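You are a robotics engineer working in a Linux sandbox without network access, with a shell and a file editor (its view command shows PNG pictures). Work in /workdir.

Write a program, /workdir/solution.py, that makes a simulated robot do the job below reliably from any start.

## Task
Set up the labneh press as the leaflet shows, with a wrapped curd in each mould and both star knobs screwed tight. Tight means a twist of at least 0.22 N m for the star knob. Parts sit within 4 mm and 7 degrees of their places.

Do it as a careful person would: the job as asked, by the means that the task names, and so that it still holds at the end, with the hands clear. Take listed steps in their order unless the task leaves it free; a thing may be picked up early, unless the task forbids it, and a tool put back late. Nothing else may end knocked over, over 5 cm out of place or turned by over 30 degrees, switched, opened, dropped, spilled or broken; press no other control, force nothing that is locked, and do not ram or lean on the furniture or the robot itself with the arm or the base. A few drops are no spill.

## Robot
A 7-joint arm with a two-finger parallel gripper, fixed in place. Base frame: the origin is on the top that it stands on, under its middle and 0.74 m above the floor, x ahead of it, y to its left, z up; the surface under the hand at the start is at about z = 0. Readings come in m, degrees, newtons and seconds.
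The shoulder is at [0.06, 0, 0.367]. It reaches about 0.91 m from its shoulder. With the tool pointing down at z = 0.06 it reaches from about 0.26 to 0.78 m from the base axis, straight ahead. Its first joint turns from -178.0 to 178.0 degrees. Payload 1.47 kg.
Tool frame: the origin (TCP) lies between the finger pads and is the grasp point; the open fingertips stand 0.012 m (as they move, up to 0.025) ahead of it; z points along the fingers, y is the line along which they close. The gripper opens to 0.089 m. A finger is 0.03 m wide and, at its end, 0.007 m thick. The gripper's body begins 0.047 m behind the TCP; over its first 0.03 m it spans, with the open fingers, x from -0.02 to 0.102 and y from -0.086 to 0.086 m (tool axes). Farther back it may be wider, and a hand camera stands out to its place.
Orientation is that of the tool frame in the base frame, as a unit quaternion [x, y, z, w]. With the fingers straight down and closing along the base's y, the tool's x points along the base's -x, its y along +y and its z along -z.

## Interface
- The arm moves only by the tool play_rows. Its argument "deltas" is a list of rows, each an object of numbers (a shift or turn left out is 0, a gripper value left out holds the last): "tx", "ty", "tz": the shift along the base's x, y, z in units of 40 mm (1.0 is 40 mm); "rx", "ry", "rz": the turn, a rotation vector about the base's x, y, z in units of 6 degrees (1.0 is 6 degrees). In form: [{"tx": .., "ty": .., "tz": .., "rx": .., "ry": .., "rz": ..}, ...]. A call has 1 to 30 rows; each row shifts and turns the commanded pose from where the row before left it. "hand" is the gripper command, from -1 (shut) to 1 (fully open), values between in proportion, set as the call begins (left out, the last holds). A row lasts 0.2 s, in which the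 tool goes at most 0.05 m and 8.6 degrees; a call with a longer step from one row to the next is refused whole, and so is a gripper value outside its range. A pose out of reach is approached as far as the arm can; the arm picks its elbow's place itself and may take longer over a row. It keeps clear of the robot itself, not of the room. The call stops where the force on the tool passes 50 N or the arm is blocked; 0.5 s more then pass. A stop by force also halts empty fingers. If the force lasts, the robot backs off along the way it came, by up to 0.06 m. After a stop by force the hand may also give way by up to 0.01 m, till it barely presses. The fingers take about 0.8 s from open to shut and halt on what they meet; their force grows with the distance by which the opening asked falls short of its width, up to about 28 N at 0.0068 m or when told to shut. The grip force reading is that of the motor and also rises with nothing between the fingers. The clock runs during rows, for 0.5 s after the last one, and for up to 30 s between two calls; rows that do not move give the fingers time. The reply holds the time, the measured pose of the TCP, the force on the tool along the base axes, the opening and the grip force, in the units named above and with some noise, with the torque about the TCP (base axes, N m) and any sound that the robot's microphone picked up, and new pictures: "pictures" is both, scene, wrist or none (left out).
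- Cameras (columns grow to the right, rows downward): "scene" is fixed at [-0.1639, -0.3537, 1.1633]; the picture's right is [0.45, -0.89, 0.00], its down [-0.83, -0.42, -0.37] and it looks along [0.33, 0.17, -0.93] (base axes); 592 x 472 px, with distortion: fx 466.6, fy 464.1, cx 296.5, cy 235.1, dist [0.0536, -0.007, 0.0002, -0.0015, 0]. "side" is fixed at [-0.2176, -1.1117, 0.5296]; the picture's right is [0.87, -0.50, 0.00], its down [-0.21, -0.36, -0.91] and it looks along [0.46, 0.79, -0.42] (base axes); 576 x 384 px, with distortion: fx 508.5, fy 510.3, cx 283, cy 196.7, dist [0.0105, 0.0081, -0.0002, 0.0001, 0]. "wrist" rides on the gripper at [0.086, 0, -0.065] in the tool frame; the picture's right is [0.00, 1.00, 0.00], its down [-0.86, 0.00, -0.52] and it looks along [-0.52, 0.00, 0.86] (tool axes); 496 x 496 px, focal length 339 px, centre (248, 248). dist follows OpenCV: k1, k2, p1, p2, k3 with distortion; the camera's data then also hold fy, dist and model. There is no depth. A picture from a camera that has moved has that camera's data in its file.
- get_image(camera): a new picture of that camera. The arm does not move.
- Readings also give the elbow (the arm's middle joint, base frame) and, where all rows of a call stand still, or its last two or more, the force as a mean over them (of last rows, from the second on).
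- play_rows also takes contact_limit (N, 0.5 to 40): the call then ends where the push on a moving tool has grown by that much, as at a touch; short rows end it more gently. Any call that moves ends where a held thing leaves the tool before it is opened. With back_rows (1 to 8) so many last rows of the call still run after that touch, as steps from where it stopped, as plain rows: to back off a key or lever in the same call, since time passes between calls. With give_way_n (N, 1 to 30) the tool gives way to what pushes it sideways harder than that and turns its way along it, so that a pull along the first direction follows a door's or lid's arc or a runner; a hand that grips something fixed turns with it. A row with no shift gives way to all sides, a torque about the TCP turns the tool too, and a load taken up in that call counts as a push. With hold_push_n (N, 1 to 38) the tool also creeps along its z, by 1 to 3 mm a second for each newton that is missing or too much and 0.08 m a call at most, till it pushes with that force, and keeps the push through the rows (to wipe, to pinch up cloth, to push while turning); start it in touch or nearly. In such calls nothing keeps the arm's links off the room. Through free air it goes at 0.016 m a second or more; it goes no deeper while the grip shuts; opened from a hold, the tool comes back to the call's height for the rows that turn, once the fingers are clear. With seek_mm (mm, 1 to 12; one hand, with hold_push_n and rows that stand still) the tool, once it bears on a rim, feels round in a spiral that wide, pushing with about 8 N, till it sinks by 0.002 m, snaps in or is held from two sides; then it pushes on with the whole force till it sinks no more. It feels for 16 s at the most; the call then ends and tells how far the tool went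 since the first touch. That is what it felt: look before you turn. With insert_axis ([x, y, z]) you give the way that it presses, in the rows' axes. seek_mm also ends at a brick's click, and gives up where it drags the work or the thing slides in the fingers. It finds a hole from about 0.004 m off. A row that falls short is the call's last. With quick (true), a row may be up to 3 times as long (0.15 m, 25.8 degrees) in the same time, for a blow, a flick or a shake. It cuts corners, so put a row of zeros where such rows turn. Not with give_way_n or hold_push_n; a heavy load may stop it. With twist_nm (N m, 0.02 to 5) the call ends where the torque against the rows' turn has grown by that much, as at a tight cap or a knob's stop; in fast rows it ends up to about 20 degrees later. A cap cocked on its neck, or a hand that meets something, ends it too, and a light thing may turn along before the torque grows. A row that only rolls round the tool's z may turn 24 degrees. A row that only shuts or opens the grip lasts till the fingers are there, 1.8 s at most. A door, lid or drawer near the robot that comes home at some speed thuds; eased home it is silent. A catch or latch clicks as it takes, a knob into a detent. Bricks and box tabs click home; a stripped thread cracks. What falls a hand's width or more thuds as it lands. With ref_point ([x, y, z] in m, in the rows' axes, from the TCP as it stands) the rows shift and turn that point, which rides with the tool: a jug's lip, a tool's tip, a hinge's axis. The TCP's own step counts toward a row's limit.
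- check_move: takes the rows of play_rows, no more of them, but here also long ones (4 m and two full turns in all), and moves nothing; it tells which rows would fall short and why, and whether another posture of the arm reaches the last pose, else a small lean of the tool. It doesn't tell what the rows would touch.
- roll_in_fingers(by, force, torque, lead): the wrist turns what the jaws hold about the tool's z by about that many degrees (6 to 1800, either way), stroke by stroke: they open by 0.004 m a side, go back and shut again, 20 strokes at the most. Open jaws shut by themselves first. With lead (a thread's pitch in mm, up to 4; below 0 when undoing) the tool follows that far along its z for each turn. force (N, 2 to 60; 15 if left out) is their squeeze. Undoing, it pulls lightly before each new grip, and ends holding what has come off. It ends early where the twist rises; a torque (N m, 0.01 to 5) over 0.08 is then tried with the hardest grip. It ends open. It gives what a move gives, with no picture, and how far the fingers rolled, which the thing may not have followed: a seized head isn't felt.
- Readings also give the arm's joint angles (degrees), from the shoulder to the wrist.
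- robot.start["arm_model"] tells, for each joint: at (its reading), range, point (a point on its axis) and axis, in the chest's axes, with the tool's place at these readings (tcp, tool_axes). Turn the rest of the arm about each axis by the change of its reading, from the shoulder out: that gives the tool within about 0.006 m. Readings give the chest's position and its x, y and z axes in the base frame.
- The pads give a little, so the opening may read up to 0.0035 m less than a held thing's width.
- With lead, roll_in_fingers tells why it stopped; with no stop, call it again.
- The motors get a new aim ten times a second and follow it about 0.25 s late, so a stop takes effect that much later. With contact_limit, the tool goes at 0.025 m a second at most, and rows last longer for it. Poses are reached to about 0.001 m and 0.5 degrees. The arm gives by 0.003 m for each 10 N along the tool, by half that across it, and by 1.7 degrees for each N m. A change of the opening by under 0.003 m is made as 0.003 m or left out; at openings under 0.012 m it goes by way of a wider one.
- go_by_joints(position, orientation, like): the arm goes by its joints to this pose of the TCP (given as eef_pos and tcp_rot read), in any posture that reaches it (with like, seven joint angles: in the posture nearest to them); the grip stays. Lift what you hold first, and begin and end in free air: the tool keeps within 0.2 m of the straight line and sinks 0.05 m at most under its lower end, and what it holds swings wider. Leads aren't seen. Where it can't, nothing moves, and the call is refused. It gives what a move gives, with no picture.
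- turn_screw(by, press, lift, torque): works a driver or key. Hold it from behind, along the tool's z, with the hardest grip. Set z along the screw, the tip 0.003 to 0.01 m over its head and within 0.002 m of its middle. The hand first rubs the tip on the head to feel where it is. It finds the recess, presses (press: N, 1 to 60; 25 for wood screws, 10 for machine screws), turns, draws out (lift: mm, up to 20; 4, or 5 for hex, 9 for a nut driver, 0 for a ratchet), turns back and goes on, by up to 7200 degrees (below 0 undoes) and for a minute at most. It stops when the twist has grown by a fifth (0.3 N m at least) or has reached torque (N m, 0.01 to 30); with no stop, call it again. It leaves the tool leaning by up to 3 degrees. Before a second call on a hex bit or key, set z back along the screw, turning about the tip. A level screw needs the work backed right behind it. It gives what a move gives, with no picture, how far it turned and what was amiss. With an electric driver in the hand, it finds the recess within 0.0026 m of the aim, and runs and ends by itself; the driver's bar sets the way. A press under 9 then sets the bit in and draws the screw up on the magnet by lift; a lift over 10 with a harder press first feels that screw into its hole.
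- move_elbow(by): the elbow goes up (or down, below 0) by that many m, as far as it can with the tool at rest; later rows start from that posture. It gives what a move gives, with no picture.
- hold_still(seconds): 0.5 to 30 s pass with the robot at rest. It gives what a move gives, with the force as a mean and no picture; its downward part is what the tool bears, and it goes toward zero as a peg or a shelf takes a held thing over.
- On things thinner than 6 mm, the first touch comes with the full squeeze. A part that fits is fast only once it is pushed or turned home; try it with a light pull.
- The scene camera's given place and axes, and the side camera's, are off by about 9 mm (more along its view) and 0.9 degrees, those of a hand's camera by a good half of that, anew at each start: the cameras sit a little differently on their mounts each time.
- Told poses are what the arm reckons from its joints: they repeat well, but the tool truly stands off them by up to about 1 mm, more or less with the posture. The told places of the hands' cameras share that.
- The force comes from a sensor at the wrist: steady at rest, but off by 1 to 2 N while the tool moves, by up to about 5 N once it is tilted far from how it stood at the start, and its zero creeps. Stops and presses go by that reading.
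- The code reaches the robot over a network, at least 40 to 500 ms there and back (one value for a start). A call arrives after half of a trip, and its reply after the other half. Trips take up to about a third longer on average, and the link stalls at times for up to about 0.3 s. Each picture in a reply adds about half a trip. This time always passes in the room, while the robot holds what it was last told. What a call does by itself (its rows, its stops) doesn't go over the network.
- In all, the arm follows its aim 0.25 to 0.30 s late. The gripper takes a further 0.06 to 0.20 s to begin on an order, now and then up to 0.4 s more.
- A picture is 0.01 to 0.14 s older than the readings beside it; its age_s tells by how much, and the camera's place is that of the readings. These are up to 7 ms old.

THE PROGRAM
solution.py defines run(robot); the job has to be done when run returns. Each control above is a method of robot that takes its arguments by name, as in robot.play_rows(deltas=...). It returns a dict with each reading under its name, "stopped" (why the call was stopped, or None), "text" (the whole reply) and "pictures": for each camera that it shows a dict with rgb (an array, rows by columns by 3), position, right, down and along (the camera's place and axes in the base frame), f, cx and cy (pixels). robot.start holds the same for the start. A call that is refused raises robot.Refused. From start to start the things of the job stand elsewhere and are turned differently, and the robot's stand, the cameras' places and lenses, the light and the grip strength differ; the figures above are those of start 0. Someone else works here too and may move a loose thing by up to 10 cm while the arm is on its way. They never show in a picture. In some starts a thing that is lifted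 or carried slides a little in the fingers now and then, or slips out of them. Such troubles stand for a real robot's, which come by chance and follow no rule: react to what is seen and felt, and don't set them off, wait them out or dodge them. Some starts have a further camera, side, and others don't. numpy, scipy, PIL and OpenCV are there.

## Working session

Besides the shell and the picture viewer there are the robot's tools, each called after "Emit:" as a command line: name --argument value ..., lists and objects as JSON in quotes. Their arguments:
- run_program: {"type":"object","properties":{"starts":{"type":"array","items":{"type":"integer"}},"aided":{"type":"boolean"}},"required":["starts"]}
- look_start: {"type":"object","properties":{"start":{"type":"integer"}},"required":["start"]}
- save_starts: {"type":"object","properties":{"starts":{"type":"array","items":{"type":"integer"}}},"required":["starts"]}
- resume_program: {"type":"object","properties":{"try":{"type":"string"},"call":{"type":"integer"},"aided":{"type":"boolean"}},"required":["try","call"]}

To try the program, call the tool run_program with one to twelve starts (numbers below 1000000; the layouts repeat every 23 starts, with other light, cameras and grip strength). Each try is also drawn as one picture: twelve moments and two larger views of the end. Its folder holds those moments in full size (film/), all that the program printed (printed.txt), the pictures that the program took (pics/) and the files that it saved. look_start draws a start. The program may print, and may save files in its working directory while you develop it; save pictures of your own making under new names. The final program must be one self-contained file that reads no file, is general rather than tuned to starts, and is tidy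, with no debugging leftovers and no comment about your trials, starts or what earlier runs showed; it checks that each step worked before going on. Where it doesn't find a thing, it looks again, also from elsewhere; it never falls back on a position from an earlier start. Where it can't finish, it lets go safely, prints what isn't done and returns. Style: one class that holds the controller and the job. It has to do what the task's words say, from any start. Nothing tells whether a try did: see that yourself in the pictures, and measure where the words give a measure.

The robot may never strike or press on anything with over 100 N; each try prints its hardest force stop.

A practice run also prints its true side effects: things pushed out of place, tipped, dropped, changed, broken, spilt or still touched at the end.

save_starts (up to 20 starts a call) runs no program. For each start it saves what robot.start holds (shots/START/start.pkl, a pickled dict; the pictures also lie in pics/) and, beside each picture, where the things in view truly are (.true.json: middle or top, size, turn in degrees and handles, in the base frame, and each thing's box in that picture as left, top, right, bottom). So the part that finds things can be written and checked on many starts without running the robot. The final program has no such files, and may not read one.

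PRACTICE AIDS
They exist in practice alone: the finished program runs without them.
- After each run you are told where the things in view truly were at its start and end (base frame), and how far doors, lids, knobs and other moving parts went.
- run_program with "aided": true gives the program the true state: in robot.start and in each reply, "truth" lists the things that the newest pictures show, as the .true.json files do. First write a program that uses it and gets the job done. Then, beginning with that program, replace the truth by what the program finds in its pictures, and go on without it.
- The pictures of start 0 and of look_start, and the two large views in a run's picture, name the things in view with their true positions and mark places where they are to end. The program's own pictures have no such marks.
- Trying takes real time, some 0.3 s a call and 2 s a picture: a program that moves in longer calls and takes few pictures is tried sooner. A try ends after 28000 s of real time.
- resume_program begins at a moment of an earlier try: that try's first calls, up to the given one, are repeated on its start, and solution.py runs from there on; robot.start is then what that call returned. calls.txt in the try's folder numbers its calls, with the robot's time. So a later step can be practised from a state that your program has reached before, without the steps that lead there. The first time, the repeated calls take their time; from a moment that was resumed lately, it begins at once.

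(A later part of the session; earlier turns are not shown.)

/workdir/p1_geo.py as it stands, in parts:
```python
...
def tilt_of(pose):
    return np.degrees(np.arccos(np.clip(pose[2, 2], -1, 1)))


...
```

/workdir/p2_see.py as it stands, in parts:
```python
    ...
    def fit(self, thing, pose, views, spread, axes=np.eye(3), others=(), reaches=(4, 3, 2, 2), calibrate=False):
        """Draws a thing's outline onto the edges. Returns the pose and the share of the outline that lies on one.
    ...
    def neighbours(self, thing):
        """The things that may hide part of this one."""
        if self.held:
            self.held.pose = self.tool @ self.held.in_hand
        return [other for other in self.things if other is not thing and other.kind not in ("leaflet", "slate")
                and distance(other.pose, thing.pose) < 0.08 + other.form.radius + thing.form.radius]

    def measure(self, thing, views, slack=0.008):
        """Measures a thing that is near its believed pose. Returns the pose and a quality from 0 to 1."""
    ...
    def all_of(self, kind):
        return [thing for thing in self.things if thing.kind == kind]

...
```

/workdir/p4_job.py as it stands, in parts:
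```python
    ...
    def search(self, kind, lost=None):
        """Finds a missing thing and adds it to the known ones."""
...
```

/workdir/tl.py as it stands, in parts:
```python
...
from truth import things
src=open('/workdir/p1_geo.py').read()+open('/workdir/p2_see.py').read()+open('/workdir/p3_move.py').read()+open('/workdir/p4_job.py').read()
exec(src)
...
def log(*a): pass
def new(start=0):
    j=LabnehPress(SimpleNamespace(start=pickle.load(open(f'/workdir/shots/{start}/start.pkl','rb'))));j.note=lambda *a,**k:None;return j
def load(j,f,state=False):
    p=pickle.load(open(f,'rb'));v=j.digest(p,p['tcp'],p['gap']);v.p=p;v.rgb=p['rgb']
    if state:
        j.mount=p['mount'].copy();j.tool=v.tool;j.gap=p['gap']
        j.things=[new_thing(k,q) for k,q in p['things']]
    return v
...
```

```bash
cd /workdir && cat >> tl.py <<'E'
import __main__
for _k in ('LabnehPress','SimpleNamespace'): setattr(__main__,_k,globals()[_k])
def at(run,pat,n=0):
    """view number preceding the n-th log line matching pat"""
    import re
    v=None;out=[]
    for l in open(f'/workdir/runs/{run}/log.txt'):
        if l.startswith('view '): v=int(l.split()[1])
        elif re.search(pat,l): out.append((v,l.strip()))
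    return out
def job(run,state='state.pkl'):
    j=new(0); j.__dict__.update(pickle.load(open(f'/workdir/runs/{run}/{state}','rb'))); j.held=None; return j
def vw(j,run,n,state=True): return load(j,f'/workdir/runs/{run}/v{n:03d}.pkl',state)
E
cat > /tmp/c.py <<'E'
import sys; sys.path.insert(0,'/workdir')
from tl import *
import os
for run in sorted(os.listdir('/workdir/runs')):
    if run[:3] not in ('025','026','027'): continue
    j=job(run)
    for kind in ('tray','bar'):
        for n,l in at(run,'^placed '+kind)[:1]:
            v=vw(j,run,n); t=j.all_of(kind)[0]
            p,q=j.measure(t,[v],.004)
            p2,s=j.fit(t,p,[v],(.003,.003,.003,3,3,1),others=j.neighbours(t),reaches=(8,6,4,2))
            print(run,kind,round(q,2),round(s,2),'tilt',round(tilt_of(p2),1),((p2-p)[:3,3]*1000).round(1),l[l.find('true'):], end=' | ')
    print()
E
python3 /tmp/c.py; grep -n 'host change\|====\|^knob\|^press' runs/027_start59/log.txt | cut -c1-140 | tail -22
```

```text
025_start25 tray 0.78 0.77 tilt 0.1 [0.1 0.  0.3] true tilt 0 yaw 137.0 | 025_start25 bar 0.92 0.97 tilt 0.1 [ 0.1 -0.   0.4] true tilt 0 yaw -43.0 | 
025_start30 tray 0.84 0.84 tilt 0.3 [0.1 0.  0.2] true tilt 0 yaw 138.0 | 025_start30 bar 0.91 0.96 tilt 0.1 [ 0.1 -0.1  0.6] true tilt 0 yaw -42.0 | 
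025_start32 tray 0.76 0.8 tilt 0.3 [ 0.2 -0.1  0.4] true tilt 0 yaw 117.0 | 025_start32 bar 0.9 0.98 tilt 0.5 [-0.3  0.2  0.6] true tilt 0 yaw 117.0 | 
025_start35 tray 0.81 0.83 tilt 0.1 [-0.1 -0.  -0.4] true tilt 0 yaw 114.0 | 
025_start38 tray 0.89 0.89 tilt 0.2 [ 0.1  0.1 -0.3] true tilt 0 yaw -89.0 | 025_start38 bar 0.88 0.95 tilt 0.2 [0.  0.  0.6] true tilt 0 yaw 90.0 | 

025_start43 tray 0.9 0.87 tilt 0.3 [-0.1  0.1 -0.3] true tilt 0 yaw -91.0 | 025_start43 bar 0.88 0.96 tilt 0.1 [-0.  -0.1  1.1] true tilt 0 yaw 90.0 | 
025_start44 tray 0.81 0.76 tilt 0.1 [-0.  -0.1 -0.5] true tilt 0 yaw -3.0 | 025_start44 bar 0.91 0.96 tilt 0.1 [ 1.1 -0.   0.5] true tilt 0 yaw 177.0 | 
026_start35 tray 0.81 0.83 tilt 0.1 [-0.1 -0.  -0.6] true tilt 0 yaw 114.0 | 026_start35 bar 0.89 0.96 tilt 0.2 [0.  0.1 0.5] true tilt 0 yaw 114.0 | 
026_start39 tray 0.87 0.89 tilt 0.2 [ 0.1  0.2 -0.7] true tilt 0 yaw 2.0 | 
026_start45 tray 0.87 0.84 tilt 0.3 [-0.1  0.  -0.1] true tilt 0 yaw 82.0 | 026_start45 bar 0.89 0.95 tilt 0.2 [-0.  -0.   0.5] true tilt 0 yaw 82.0 | 
026_start46 tray 0.8 0.82 tilt 0.3 [0.3 0.2 0.8] true tilt 0 yaw 154.0 | 026_start46 bar 0.84 0.98 tilt 0.1 [ 0.8 -0.4  0.8] true tilt 0 yaw 154.0 | 
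026_start50 tray 0.83 0.8 tilt 0.5 [0.2 0.1 0.4] true tilt 0 yaw -21.0 | 026_start50 bar 0.89 0.97 tilt 0.0 [ 0.2 -0.1  0.9] true tilt 0 yaw 159.0 | 
026_start51 tray 0.92 0.71 tilt 1.5 [-0.4  1.  -1.8] true tilt 0 yaw 172.0 | 026_start51 bar 0.9 0.96 tilt 0.3 [ 0.8 -0.   0.8] true tilt 0 yaw 172.0 | 
026_start57 tray 0.74 0.92 tilt 0.1 [-0.4  0.2  0.9] true tilt 0 yaw -98.0 | 026_start57 bar 0.89 0.93 tilt 0.3 [0.2 0.7 0.9] true tilt 0 yaw -99.0 | 
026_start60 tray 0.86 0.83 tilt 0.1 [ 0.  -0.1 -0.5] true tilt 0 yaw -122.0 | 026_start60 bar 0.9 0.96 tilt 0.2 [-0.   0.   0.3] true tilt 0 yaw -121.0 | 
027_start35 tray 0.81 0.83 tilt 0.0 [-0.1  0.  -0.4] true tilt 0 yaw 114.0 | 027_start35 bar 0.89 0.95 tilt 0.2 [ 0.1 -0.2  0.5] true tilt 0 yaw 114.0 | 
027_start39 tray 0.87 0.9 tilt 0.1 [ 0.1  0.2 -0.5] true tilt 0 yaw 1.0 | 027_start39 bar 0.89 0.94 tilt 0.3 [-0.   0.1 -0. ] true tilt 0 yaw -178.0 | 
027_start44 tray 0.77 0.76 tilt 0.2 [-0.  -0.1 -0.4] true tilt 0 yaw -3.0 | 
027_start49 tray 0.84 0.87 tilt 0.4 [-0.2 -0.2 -0.6] true tilt 0 yaw 112.0 | 027_start49 bar 0.9 0.95 tilt 0.3 [ 0.1 -0.   0.5] true tilt 0 yaw 113.0 | 
027_start54 tray 0.87 0.89 tilt 0.5 [-0.1  0.2 -0.5] true tilt 0 yaw 2.0 | 027_start54 bar 0.88 0.98 tilt 0.1 [-0.  -0.   0.7] true tilt 0 yaw -179.0 | 
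027_start56 tray 0.62 0.57 tilt 1.1 [-0.7  0.9 -2.4] true tilt 5 yaw -168.0 | 
027_start59 tray 0.72 0.82 tilt 0.3 [-0.3 -0.2 -0.9] true tilt 0 yaw 151.0 | 027_start59 bar 0.91 0.96 tilt 0.3 [0.  0.1 0. ] true tilt 0 yaw -28.0 | 
027_start64 tray 0.86 0.58 tilt 5.7 [ 2.4  0.2 -5.5] true tilt 0 yaw 72.0 | 027_start64 bar 0.88 0.95 tilt 0.1 [-0.   0.   0.7] true tilt 0 yaw 73.0 | 
193:==== install curd state 133
217:   host change [-0.17 -0.01  0.44] 0.81
228:==== install curd state 153
262:   host change [ 0.04 -0.2   0.29] 0.73
273:==== install plunger state 182
331:   host change [ 0.08 -0.31  0.3 ] 0.87
342:==== install plunger state 236
369:   host change [ 0.34 -0.14  0.08] 0.84
382:==== install bar state 263
409:   host change [-0.11  0.47 -0.3 ] 1.0
422:==== install collar state 290
443:   host change [-0.64 -0.38  0.17] 0.94
454:==== install collar state 307
475:   host change [ 0.34  0.02 -0.11] 0.91
487:==== install knob state 325
508:   host change [-0.38 -0.22  0.02] 0.94
527:knob knob [ 0.2385 -0.3192  0.1398] yaw 2.0 tilt 0.0 q 0.55 err [-0.5 -0.2 -1.2] true tilt 0 yaw -28.0
537:knob knob [ 0.2386 -0.3191  0.1393] yaw -177.9 tilt 0.0 q 0.49 err [-0.4 -0.1 -0.7] true tilt 0 yaw 152.0
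543:==== install knob state 361
565:   host change [ 0.66  0.16 -0.15] 0.87
583:knob knob [ 0.0628 -0.2235  0.1406] yaw -87.7 tilt 0.0 q 0.56 err [-0.2  0.5 -1.4] true tilt 0 yaw -118.0
593:knob knob [ 0.0631 -0.2235  0.1403] yaw 92.3 tilt 0.0 q 0.42 err [ 0.1  0.5 -0.7] true tilt 0 yaw 63.0
```

```bash
cd /workdir && ls && wc -l p1_geo.py p2_see.py p3_move.py p4_job.py
```

```text
__pycache__
a.py
ba.py
base.py
build.sh
dev.py
devrun.py
ed.py
exp.py
fit0.py
fit0_told.py
full.py
geo.py
he19.npy
kin.py
lay.py
lg.sh
mkstate.py
mont.py
mount19.npy
old
p1_geo.py
p2_see.py
p3_move.py
p4_job.py
pics
quick.py
runs
shots
solution.py
start0
state.py
strip.py
sum.sh
t_see.py
tl.py
truth.py
  276 p1_geo.py
  366 p2_see.py
  244 p3_move.py
  560 p4_job.py
 1446 total
```

```bash
cd /workdir && cat p1_geo.py
```

```text
"""Sets up the labneh press in the leaflet's order: tray, moulds, curds, plungers, bar, collars, star knobs.

Things are found in the wrist camera's pictures by colour and measured by fitting their known
outlines to the edges there. Poses are 4 x 4 matrices in the base frame, in metres and degrees;
a thing's own frame has its origin in the middle of its underside.
"""
from contextlib import suppress
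from functools import lru_cache
from itertools import cycle, islice, product
from types import SimpleNamespace

import cv2
import numpy as np
from scipy.ndimage import map_coordinates
from scipy.spatial import ConvexHull
from scipy.spatial.transform import Rotation


def frame(place=(0, 0, 0), turn=(0, 0, 0)):
    """The pose with this origin and this rotation vector."""
    pose = np.eye(4)
    pose[:3, :3] = Rotation.from_rotvec(np.array(turn, float), degrees=True).as_matrix()
    pose[:3, 3] = place
    return pose


def shifted(pose, shift):
    return frame(shift) @ pose


def apply(pose, points):
    return np.asarray(points) @ pose[:3, :3].T + pose[:3, 3]


def turn_between(first, second):
    return Rotation.from_matrix(second[:3, :3] @ first[:3, :3].T).as_rotvec(degrees=True)


def distance(first, second):
    return np.linalg.norm(first[:3, 3] - second[:3, 3])


def yaw_of(pose):
    return np.degrees(np.arctan2(pose[1, 0] - pose[0, 1], pose[0, 0] + pose[1, 1]))


def tilt_of(pose):
    return np.degrees(np.arccos(np.clip(pose[2, 2], -1, 1)))


def wrap(angle, period=360):
    return (angle + period / 2) % period - period / 2


def ring(radius, z, x=0.0, y=0.0, count=40):
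    angles = np.arange(count) * 2 * np.pi / count
    return np.c_[x + radius * np.cos(angles), y + radius * np.sin(angles), np.full(count, z)]


def oblong(length, width, z, corner=0.0003):
    points = ring(corner, z, count=16) @ frame(turn=(0, 0, 11.25))[:3, :3].T
    points[:, :2] += np.sign(points[:, :2]) * [length / 2 - corner, width / 2 - corner]
    return points


def block(xs, ys, zs):
    return np.array(list(product(xs, ys, zs)), float)


def solid(*layers):
    """The convex body round these points: its corners and its faces (normal, offset)."""
    corners = np.concatenate(layers)
    faces = ConvexHull(corners).equations
    return SimpleNamespace(corners=corners, faces=faces[np.unique(faces.round(5), axis=0, return_index=True)[1]])


def rounded(radius, low, high, bevel, x=0.0, y=0.0, count=40):
    """A cylinder with bevelled edges."""
    layers = ((radius - bevel, low), (radius, low + bevel), (radius, high - bevel), (radius - bevel, high))
    return solid(*(ring(r, z, x, y, count) for r, z in layers))


def skin(body, step):
    """Points about a step apart all over a convex body."""
    low, high = body.corners.min(0), body.corners.max(0)
    points = block(*(np.linspace(a, b, int((b - a) / step) + 2) for a, b in zip(low, high)))
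    for _ in range(3):
        beyond = points @ body.faces[:, :3].T + body.faces[:, 3]
        depth = beyond.max(1)
        points = points - body.faces[beyond.argmax(1), :3] * np.maximum(depth, 0)[:, None]
    return points[depth > -0.5 * step]


def shape(colours, solids, rims=(), period=None, hollow=False, rests=(), reversible=False):
    """A kind of thing.

    Rims are sharp edges seen from above; period is the turn that leaves it the same; rests are
    the tilts at which it may lie after a fall; a reversible one may stand on either end.
    """
    corners = np.concatenate([body.corners for body in solids])
    return SimpleNamespace(colours=colours, solids=solids, rims=rims, period=period, hollow=hollow, corners=corners,
                           rests=rests, reversible=reversible,
                           height=corners[:, 2].max(), radius=np.hypot(*corners[:, :2].T).max(),
                           skin=np.concatenate([skin(body, 0.008 + np.ptp(corners) / 50) for body in solids]))


HIDDEN, WOOD, DARK, LIGHT, TAN, RED = range(6)

SLAB_TOP = 0.024
ROD_X, ROD_TOP = 0.1, 0.145
SEAT_X, TRAY_WALL_Y, FLOOR = 0.038, 0.0415, 0.004
BAR_Z, COLLAR_Z, KNOB_Z, KNOB_ON_Z = 0.106, 0.124, 0.134, 0.142

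SHAPES = {
    "base": shape((LIGHT,), [
        solid(oblong(0.247, 0.127, 0, 0.002), oblong(0.25, 0.13, 0.0015, 0.003),
              oblong(0.25, 0.13, SLAB_TOP - 0.0015, 0.003), oblong(0.247, 0.127, SLAB_TOP, 0.002)),
        *(rounded(0.004, SLAB_TOP, ROD_TOP, 0.001, x, count=16) for x in (-ROD_X, ROD_X))], period=180),
    "tray": shape((LIGHT, DARK), [solid(oblong(0.156, 0.081, 0, 0.008), oblong(0.16, 0.085, 0.003, 0.01),
                                        oblong(0.16, 0.085, 0.02, 0.01))],
                  [oblong(0.1568, 0.0818, 0.0206, 0.0085),
                   *(ring(radius, 0.01, x) for radius in (0.0308, 0.034) for x in (-SEAT_X, SEAT_X))],
                  period=180, hollow=True),
    "mould": shape((LIGHT, DARK), [rounded(0.029, 0, 0.056, 0.0002)], [ring(0.027, 0.056)], hollow=True,
                   rests=(90, 180)),
    "curd": shape((LIGHT,), [rounded(0.0242, 0, 0.04, 0.0025)], rests=(90,), reversible=True),
    "plunger": shape((TAN,), [rounded(0.025, 0, 0.008, 0.0007), rounded(0.01, 0.0075, 0.034, 0.0006, count=24)],
                     rests=(120, 180)),
    "bar": shape((TAN,), [solid(block((-0.12, 0.12), (-0.015, 0.015), (0, 0.018)))],
                 [ring(0.0047, 0.018, x, count=20) for x in (-ROD_X, ROD_X)], period=180, reversible=True),
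    "collar": shape((RED,), [rounded(0.011, 0, 0.01, 0.0003)], [ring(0.0045, 0.01, count=24)],
                    rests=(90,), reversible=True),
    "knob": shape((DARK,), [rounded(0.0162, 0.0095, 0.022, 0.0002), rounded(0.009, 0, 0.01, 0.0002, count=16),
                            *(rounded(0.0055, 0.0095, 0.021, 0.0008, x, y, 16) for x, y, _ in ring(0.014, 0, count=6))],
                  [ring(0.0064, 0.022, count=24), ring(0.0041, 0.022, count=24)], period=60, rests=(45, 90, 180)),
    "slate": shape((DARK,), [solid(oblong(0.15, 0.085, 0, 0.002), oblong(0.15, 0.085, 0.008, 0.002))], period=180),
    "leaflet": shape((LIGHT, DARK), [solid(block((-0.21, 0.21), (-0.0965, 0.0965), (0,)),
                                           block((-0.21, 0.21), (0.05,), (0.265,)))], period=360),
}
COUNTS = dict(base=1, leaflet=1, tray=1, bar=1, slate=1, mould=2, curd=2, plunger=2, collar=2, knob=2)

STAND = [solid(block((-0.13, 0.14), (-0.125, 0.225), (0.068, 0.1))), rounded(0.105, 0, 0.07, 0.001, count=16),
         rounded(0.06, 0.1, 0.43, 0.001, 0.06, count=16)]
CAMERA = frame((0.086, 0, -0.0645), (0, -31.1, 0)) @ frame(turn=(0, 0, 90))
DOWN = frame(turn=(180, 0, 0))
OPEN = 0.089


def tip_lead(gap):
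    """How far the fingertips, which swing on links, stand ahead of the TCP at this opening."""
    return np.sqrt(0.055 ** 2 - (gap / 2 - 0.009) ** 2) - 0.0295


@lru_cache(maxsize=None)
def hand_model(gap_mm):
    """The fingers as bodies, and points all over the hand with the room each needs, in the tool frame."""
    half, tip = gap_mm / 2000, tip_lead(gap_mm / 1000)
    width = (-0.015, 0.015)
    pieces = [block(width, (half, half + 0.0072), (tip - 0.018, tip)),
              block(width, (half, half + 0.011), (tip - 0.04, tip - 0.018)),
              np.r_[block((-0.017, 0.017), (half, half + 0.016), (tip - 0.04, tip - 0.052)),
                    block((-0.018, 0.018), (half / 2, 0.06 + 0.58 * half), (-0.06, -0.1))]]
    fingers = [solid(piece * [1, side, 1]) for piece in pieces for side in (1, -1)]
    parts = [(skin(finger, 0.007), 0.0) for finger in fingers]
    parts += [(skin(solid(block((-0.02, 0.102), (-0.024, 0.024), (-0.047, -0.095))), 0.011), 0.004),
              (skin(rounded(0.043, -0.29, -0.077, 0.001, count=12), 0.016), 0.008)]
    return SimpleNamespace(fingers=fingers, points=np.concatenate([points for points, _ in parts]),
                           room=np.concatenate([np.full(len(points), room) for points, room in parts]))


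SHOULDER = np.array([0.06, 0, 0.367])
ROOM = 0.015
SHORT = "the arm fell short"


def from_polar(key):
    """The tool's pose for: radius and bearing from the first joint, height, spin, sideways and inward lean."""
    radius, bearing, z, spin, side, inward = key
    return (frame((SHOULDER[0], 0, 0), (0, 0, bearing)) @ frame((radius, 0, z), (side, inward, 0))
            @ frame(turn=(0, 0, spin)) @ DOWN)


def to_polar(pose):
    x, y, z = pose[:3, 3]
    bearing = np.degrees(np.arctan2(y, x - SHOULDER[0]))
    local = frame(turn=(0, 0, -bearing)) @ pose @ DOWN
    hinge = np.cross((0, 0, 1), local[:3, 2])
    lean = hinge * tilt_of(local) / (np.linalg.norm(hinge) + 1e-12)
    return np.array([np.hypot(x - SHOULDER[0], y), bearing, z, yaw_of(frame(turn=-lean) @ local), *lean[:2]])


def line(start, end, step, turn_step=6.0):
    """Poses along the straight way from one pose to another, without the first."""
    turn = turn_between(start, end)
    count = int(max(distance(start, end) / step, np.linalg.norm(turn) / turn_step)) + 1
    return [frame(start[:3, 3] + (end - start)[:3, 3] * share, turn * share) @ shifted(start, -start[:3, 3])
            for share in np.arange(1, count + 1) / count]


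def arc(first, second, step=0.035, turn_step=7.0):
    """Poses along the way round the first joint from one polar key to another, without the first."""
    change = second - first
    length = np.linalg.norm([change[0], change[2], np.radians(change[1]) * max(first[0], second[0])])
    turn = max(abs(change[1] + change[3]), abs(change[1]), abs(change[3])) + np.hypot(*change[4:])
    count = int(max(length / step, turn / turn_step)) + 1
    return [from_polar(first + change * share) for share in np.arange(1, count + 1) / count]


def wrist_of(tool):
    """Where the sixth joint lies, offset from the tool's axis toward the shoulder."""
    place = apply(tool, (0, 0, -0.247))
    inward = SHOULDER - place
    inward -= tool[:3, 2] * (inward @ tool[:3, 2])
    return place + 0.076 * inward / np.linalg.norm(inward)


def handling(width, tip, yaws, rise, play, spot=(0, 0), drop=0.0, spare=0.02, waist=None):
    """How a kind of part is handled.

    It is taken where it is width wide, by fingers that come with room to spare, at one of these yaws,
    with their tips this high on it and at this spot from its middle. It clears its seat when it is
    rise above it, counts as seated within play of it, and is let go drop above it. When it has
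    fallen over it is taken by its waist, given as a height and a width.
    """
    return SimpleNamespace(width=width, tip=tip, yaws=yaws, rise=rise, play=play, spot=spot, drop=drop,
                           spare=spare, waist=waist)


ALL_ROUND = range(0, 360, 15)
PARTS = {
    "tray": handling(0.003, 0.0105, (0, 180), 0.012, 0.0025, spot=(0, TRAY_WALL_Y), spare=0.013),
    "mould": handling(0.058, 0.03, ALL_ROUND, 0.018, 0.0035, waist=(0.028, 0.058)),
    "curd": handling(0.0485, 0.024, ALL_ROUND, 0.052, 0.004, drop=0.033, waist=(0.02, 0.0485)),
    "plunger": handling(0.02, 0.016, ALL_ROUND, 0.012, 0.004, waist=(0.004, 0.05)),
    "bar": handling(0.03, 0.003, (0, 180), ROD_TOP - BAR_Z, 0.004, spot=(0.02, 0)),
    "collar": handling(0.022, 0.002, ALL_ROUND, ROD_TOP - COLLAR_Z, 0.003, waist=(0.005, 0.022)),
    "knob": handling(0.0355, 0.006, range(0, 360, 60), ROD_TOP - KNOB_ON_Z, 0.0015, waist=(0.015, 0.037)),
}
LEAN_RANGE = (-30, 60)
CURD_GRIP = 1.8
PITCH = 0.00125
TWIST = 0.34

SURVEY = ([(0.485, bearing, 0.4, 0, 0, -36) for bearing in (80, 35, -10, -55, -100)]
          + [(0.33, bearing, 0.33, 0, 0, -10) for bearing in (-90, -35, 10, 60)])
SWING = 70
ELBOW_UP = (0, -38, 0, 158, 0, 60, 0)
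WRIST_OVER = (90, -32, -70, 136, 145, -62, -137)
FLIP_OVER = (15, -30, -15, 145, 105, 25, -95)
FLIP_BACK = (15, -30, -15, 145, 75, -25, -65)


def new_thing(kind, pose):
    return SimpleNamespace(kind=kind, form=SHAPES[kind], pose=pose, quality=1.0, placed=False, unsure=False,
                           troubles=0, cramped=0, seat=None)


class Trouble(Exception):
    """A step did not go as it should, and is worth another try."""


class Failure(Exception):
    """The job cannot be finished."""


class LabnehPress:
    """The controller and the job."""

    def __init__(self, robot):
        self.robot = robot
        self.arm = SimpleNamespace(**{name: np.array(value) for name, value in robot.start["arm_model"].items()})
        self.mount = CAMERA.copy()
        self.wood_tone = self.usual_wood = np.array([0.27, 0.24, 4.5])
        self.things, self.room, self.held = [], [], None
        self.read(robot.start)
```

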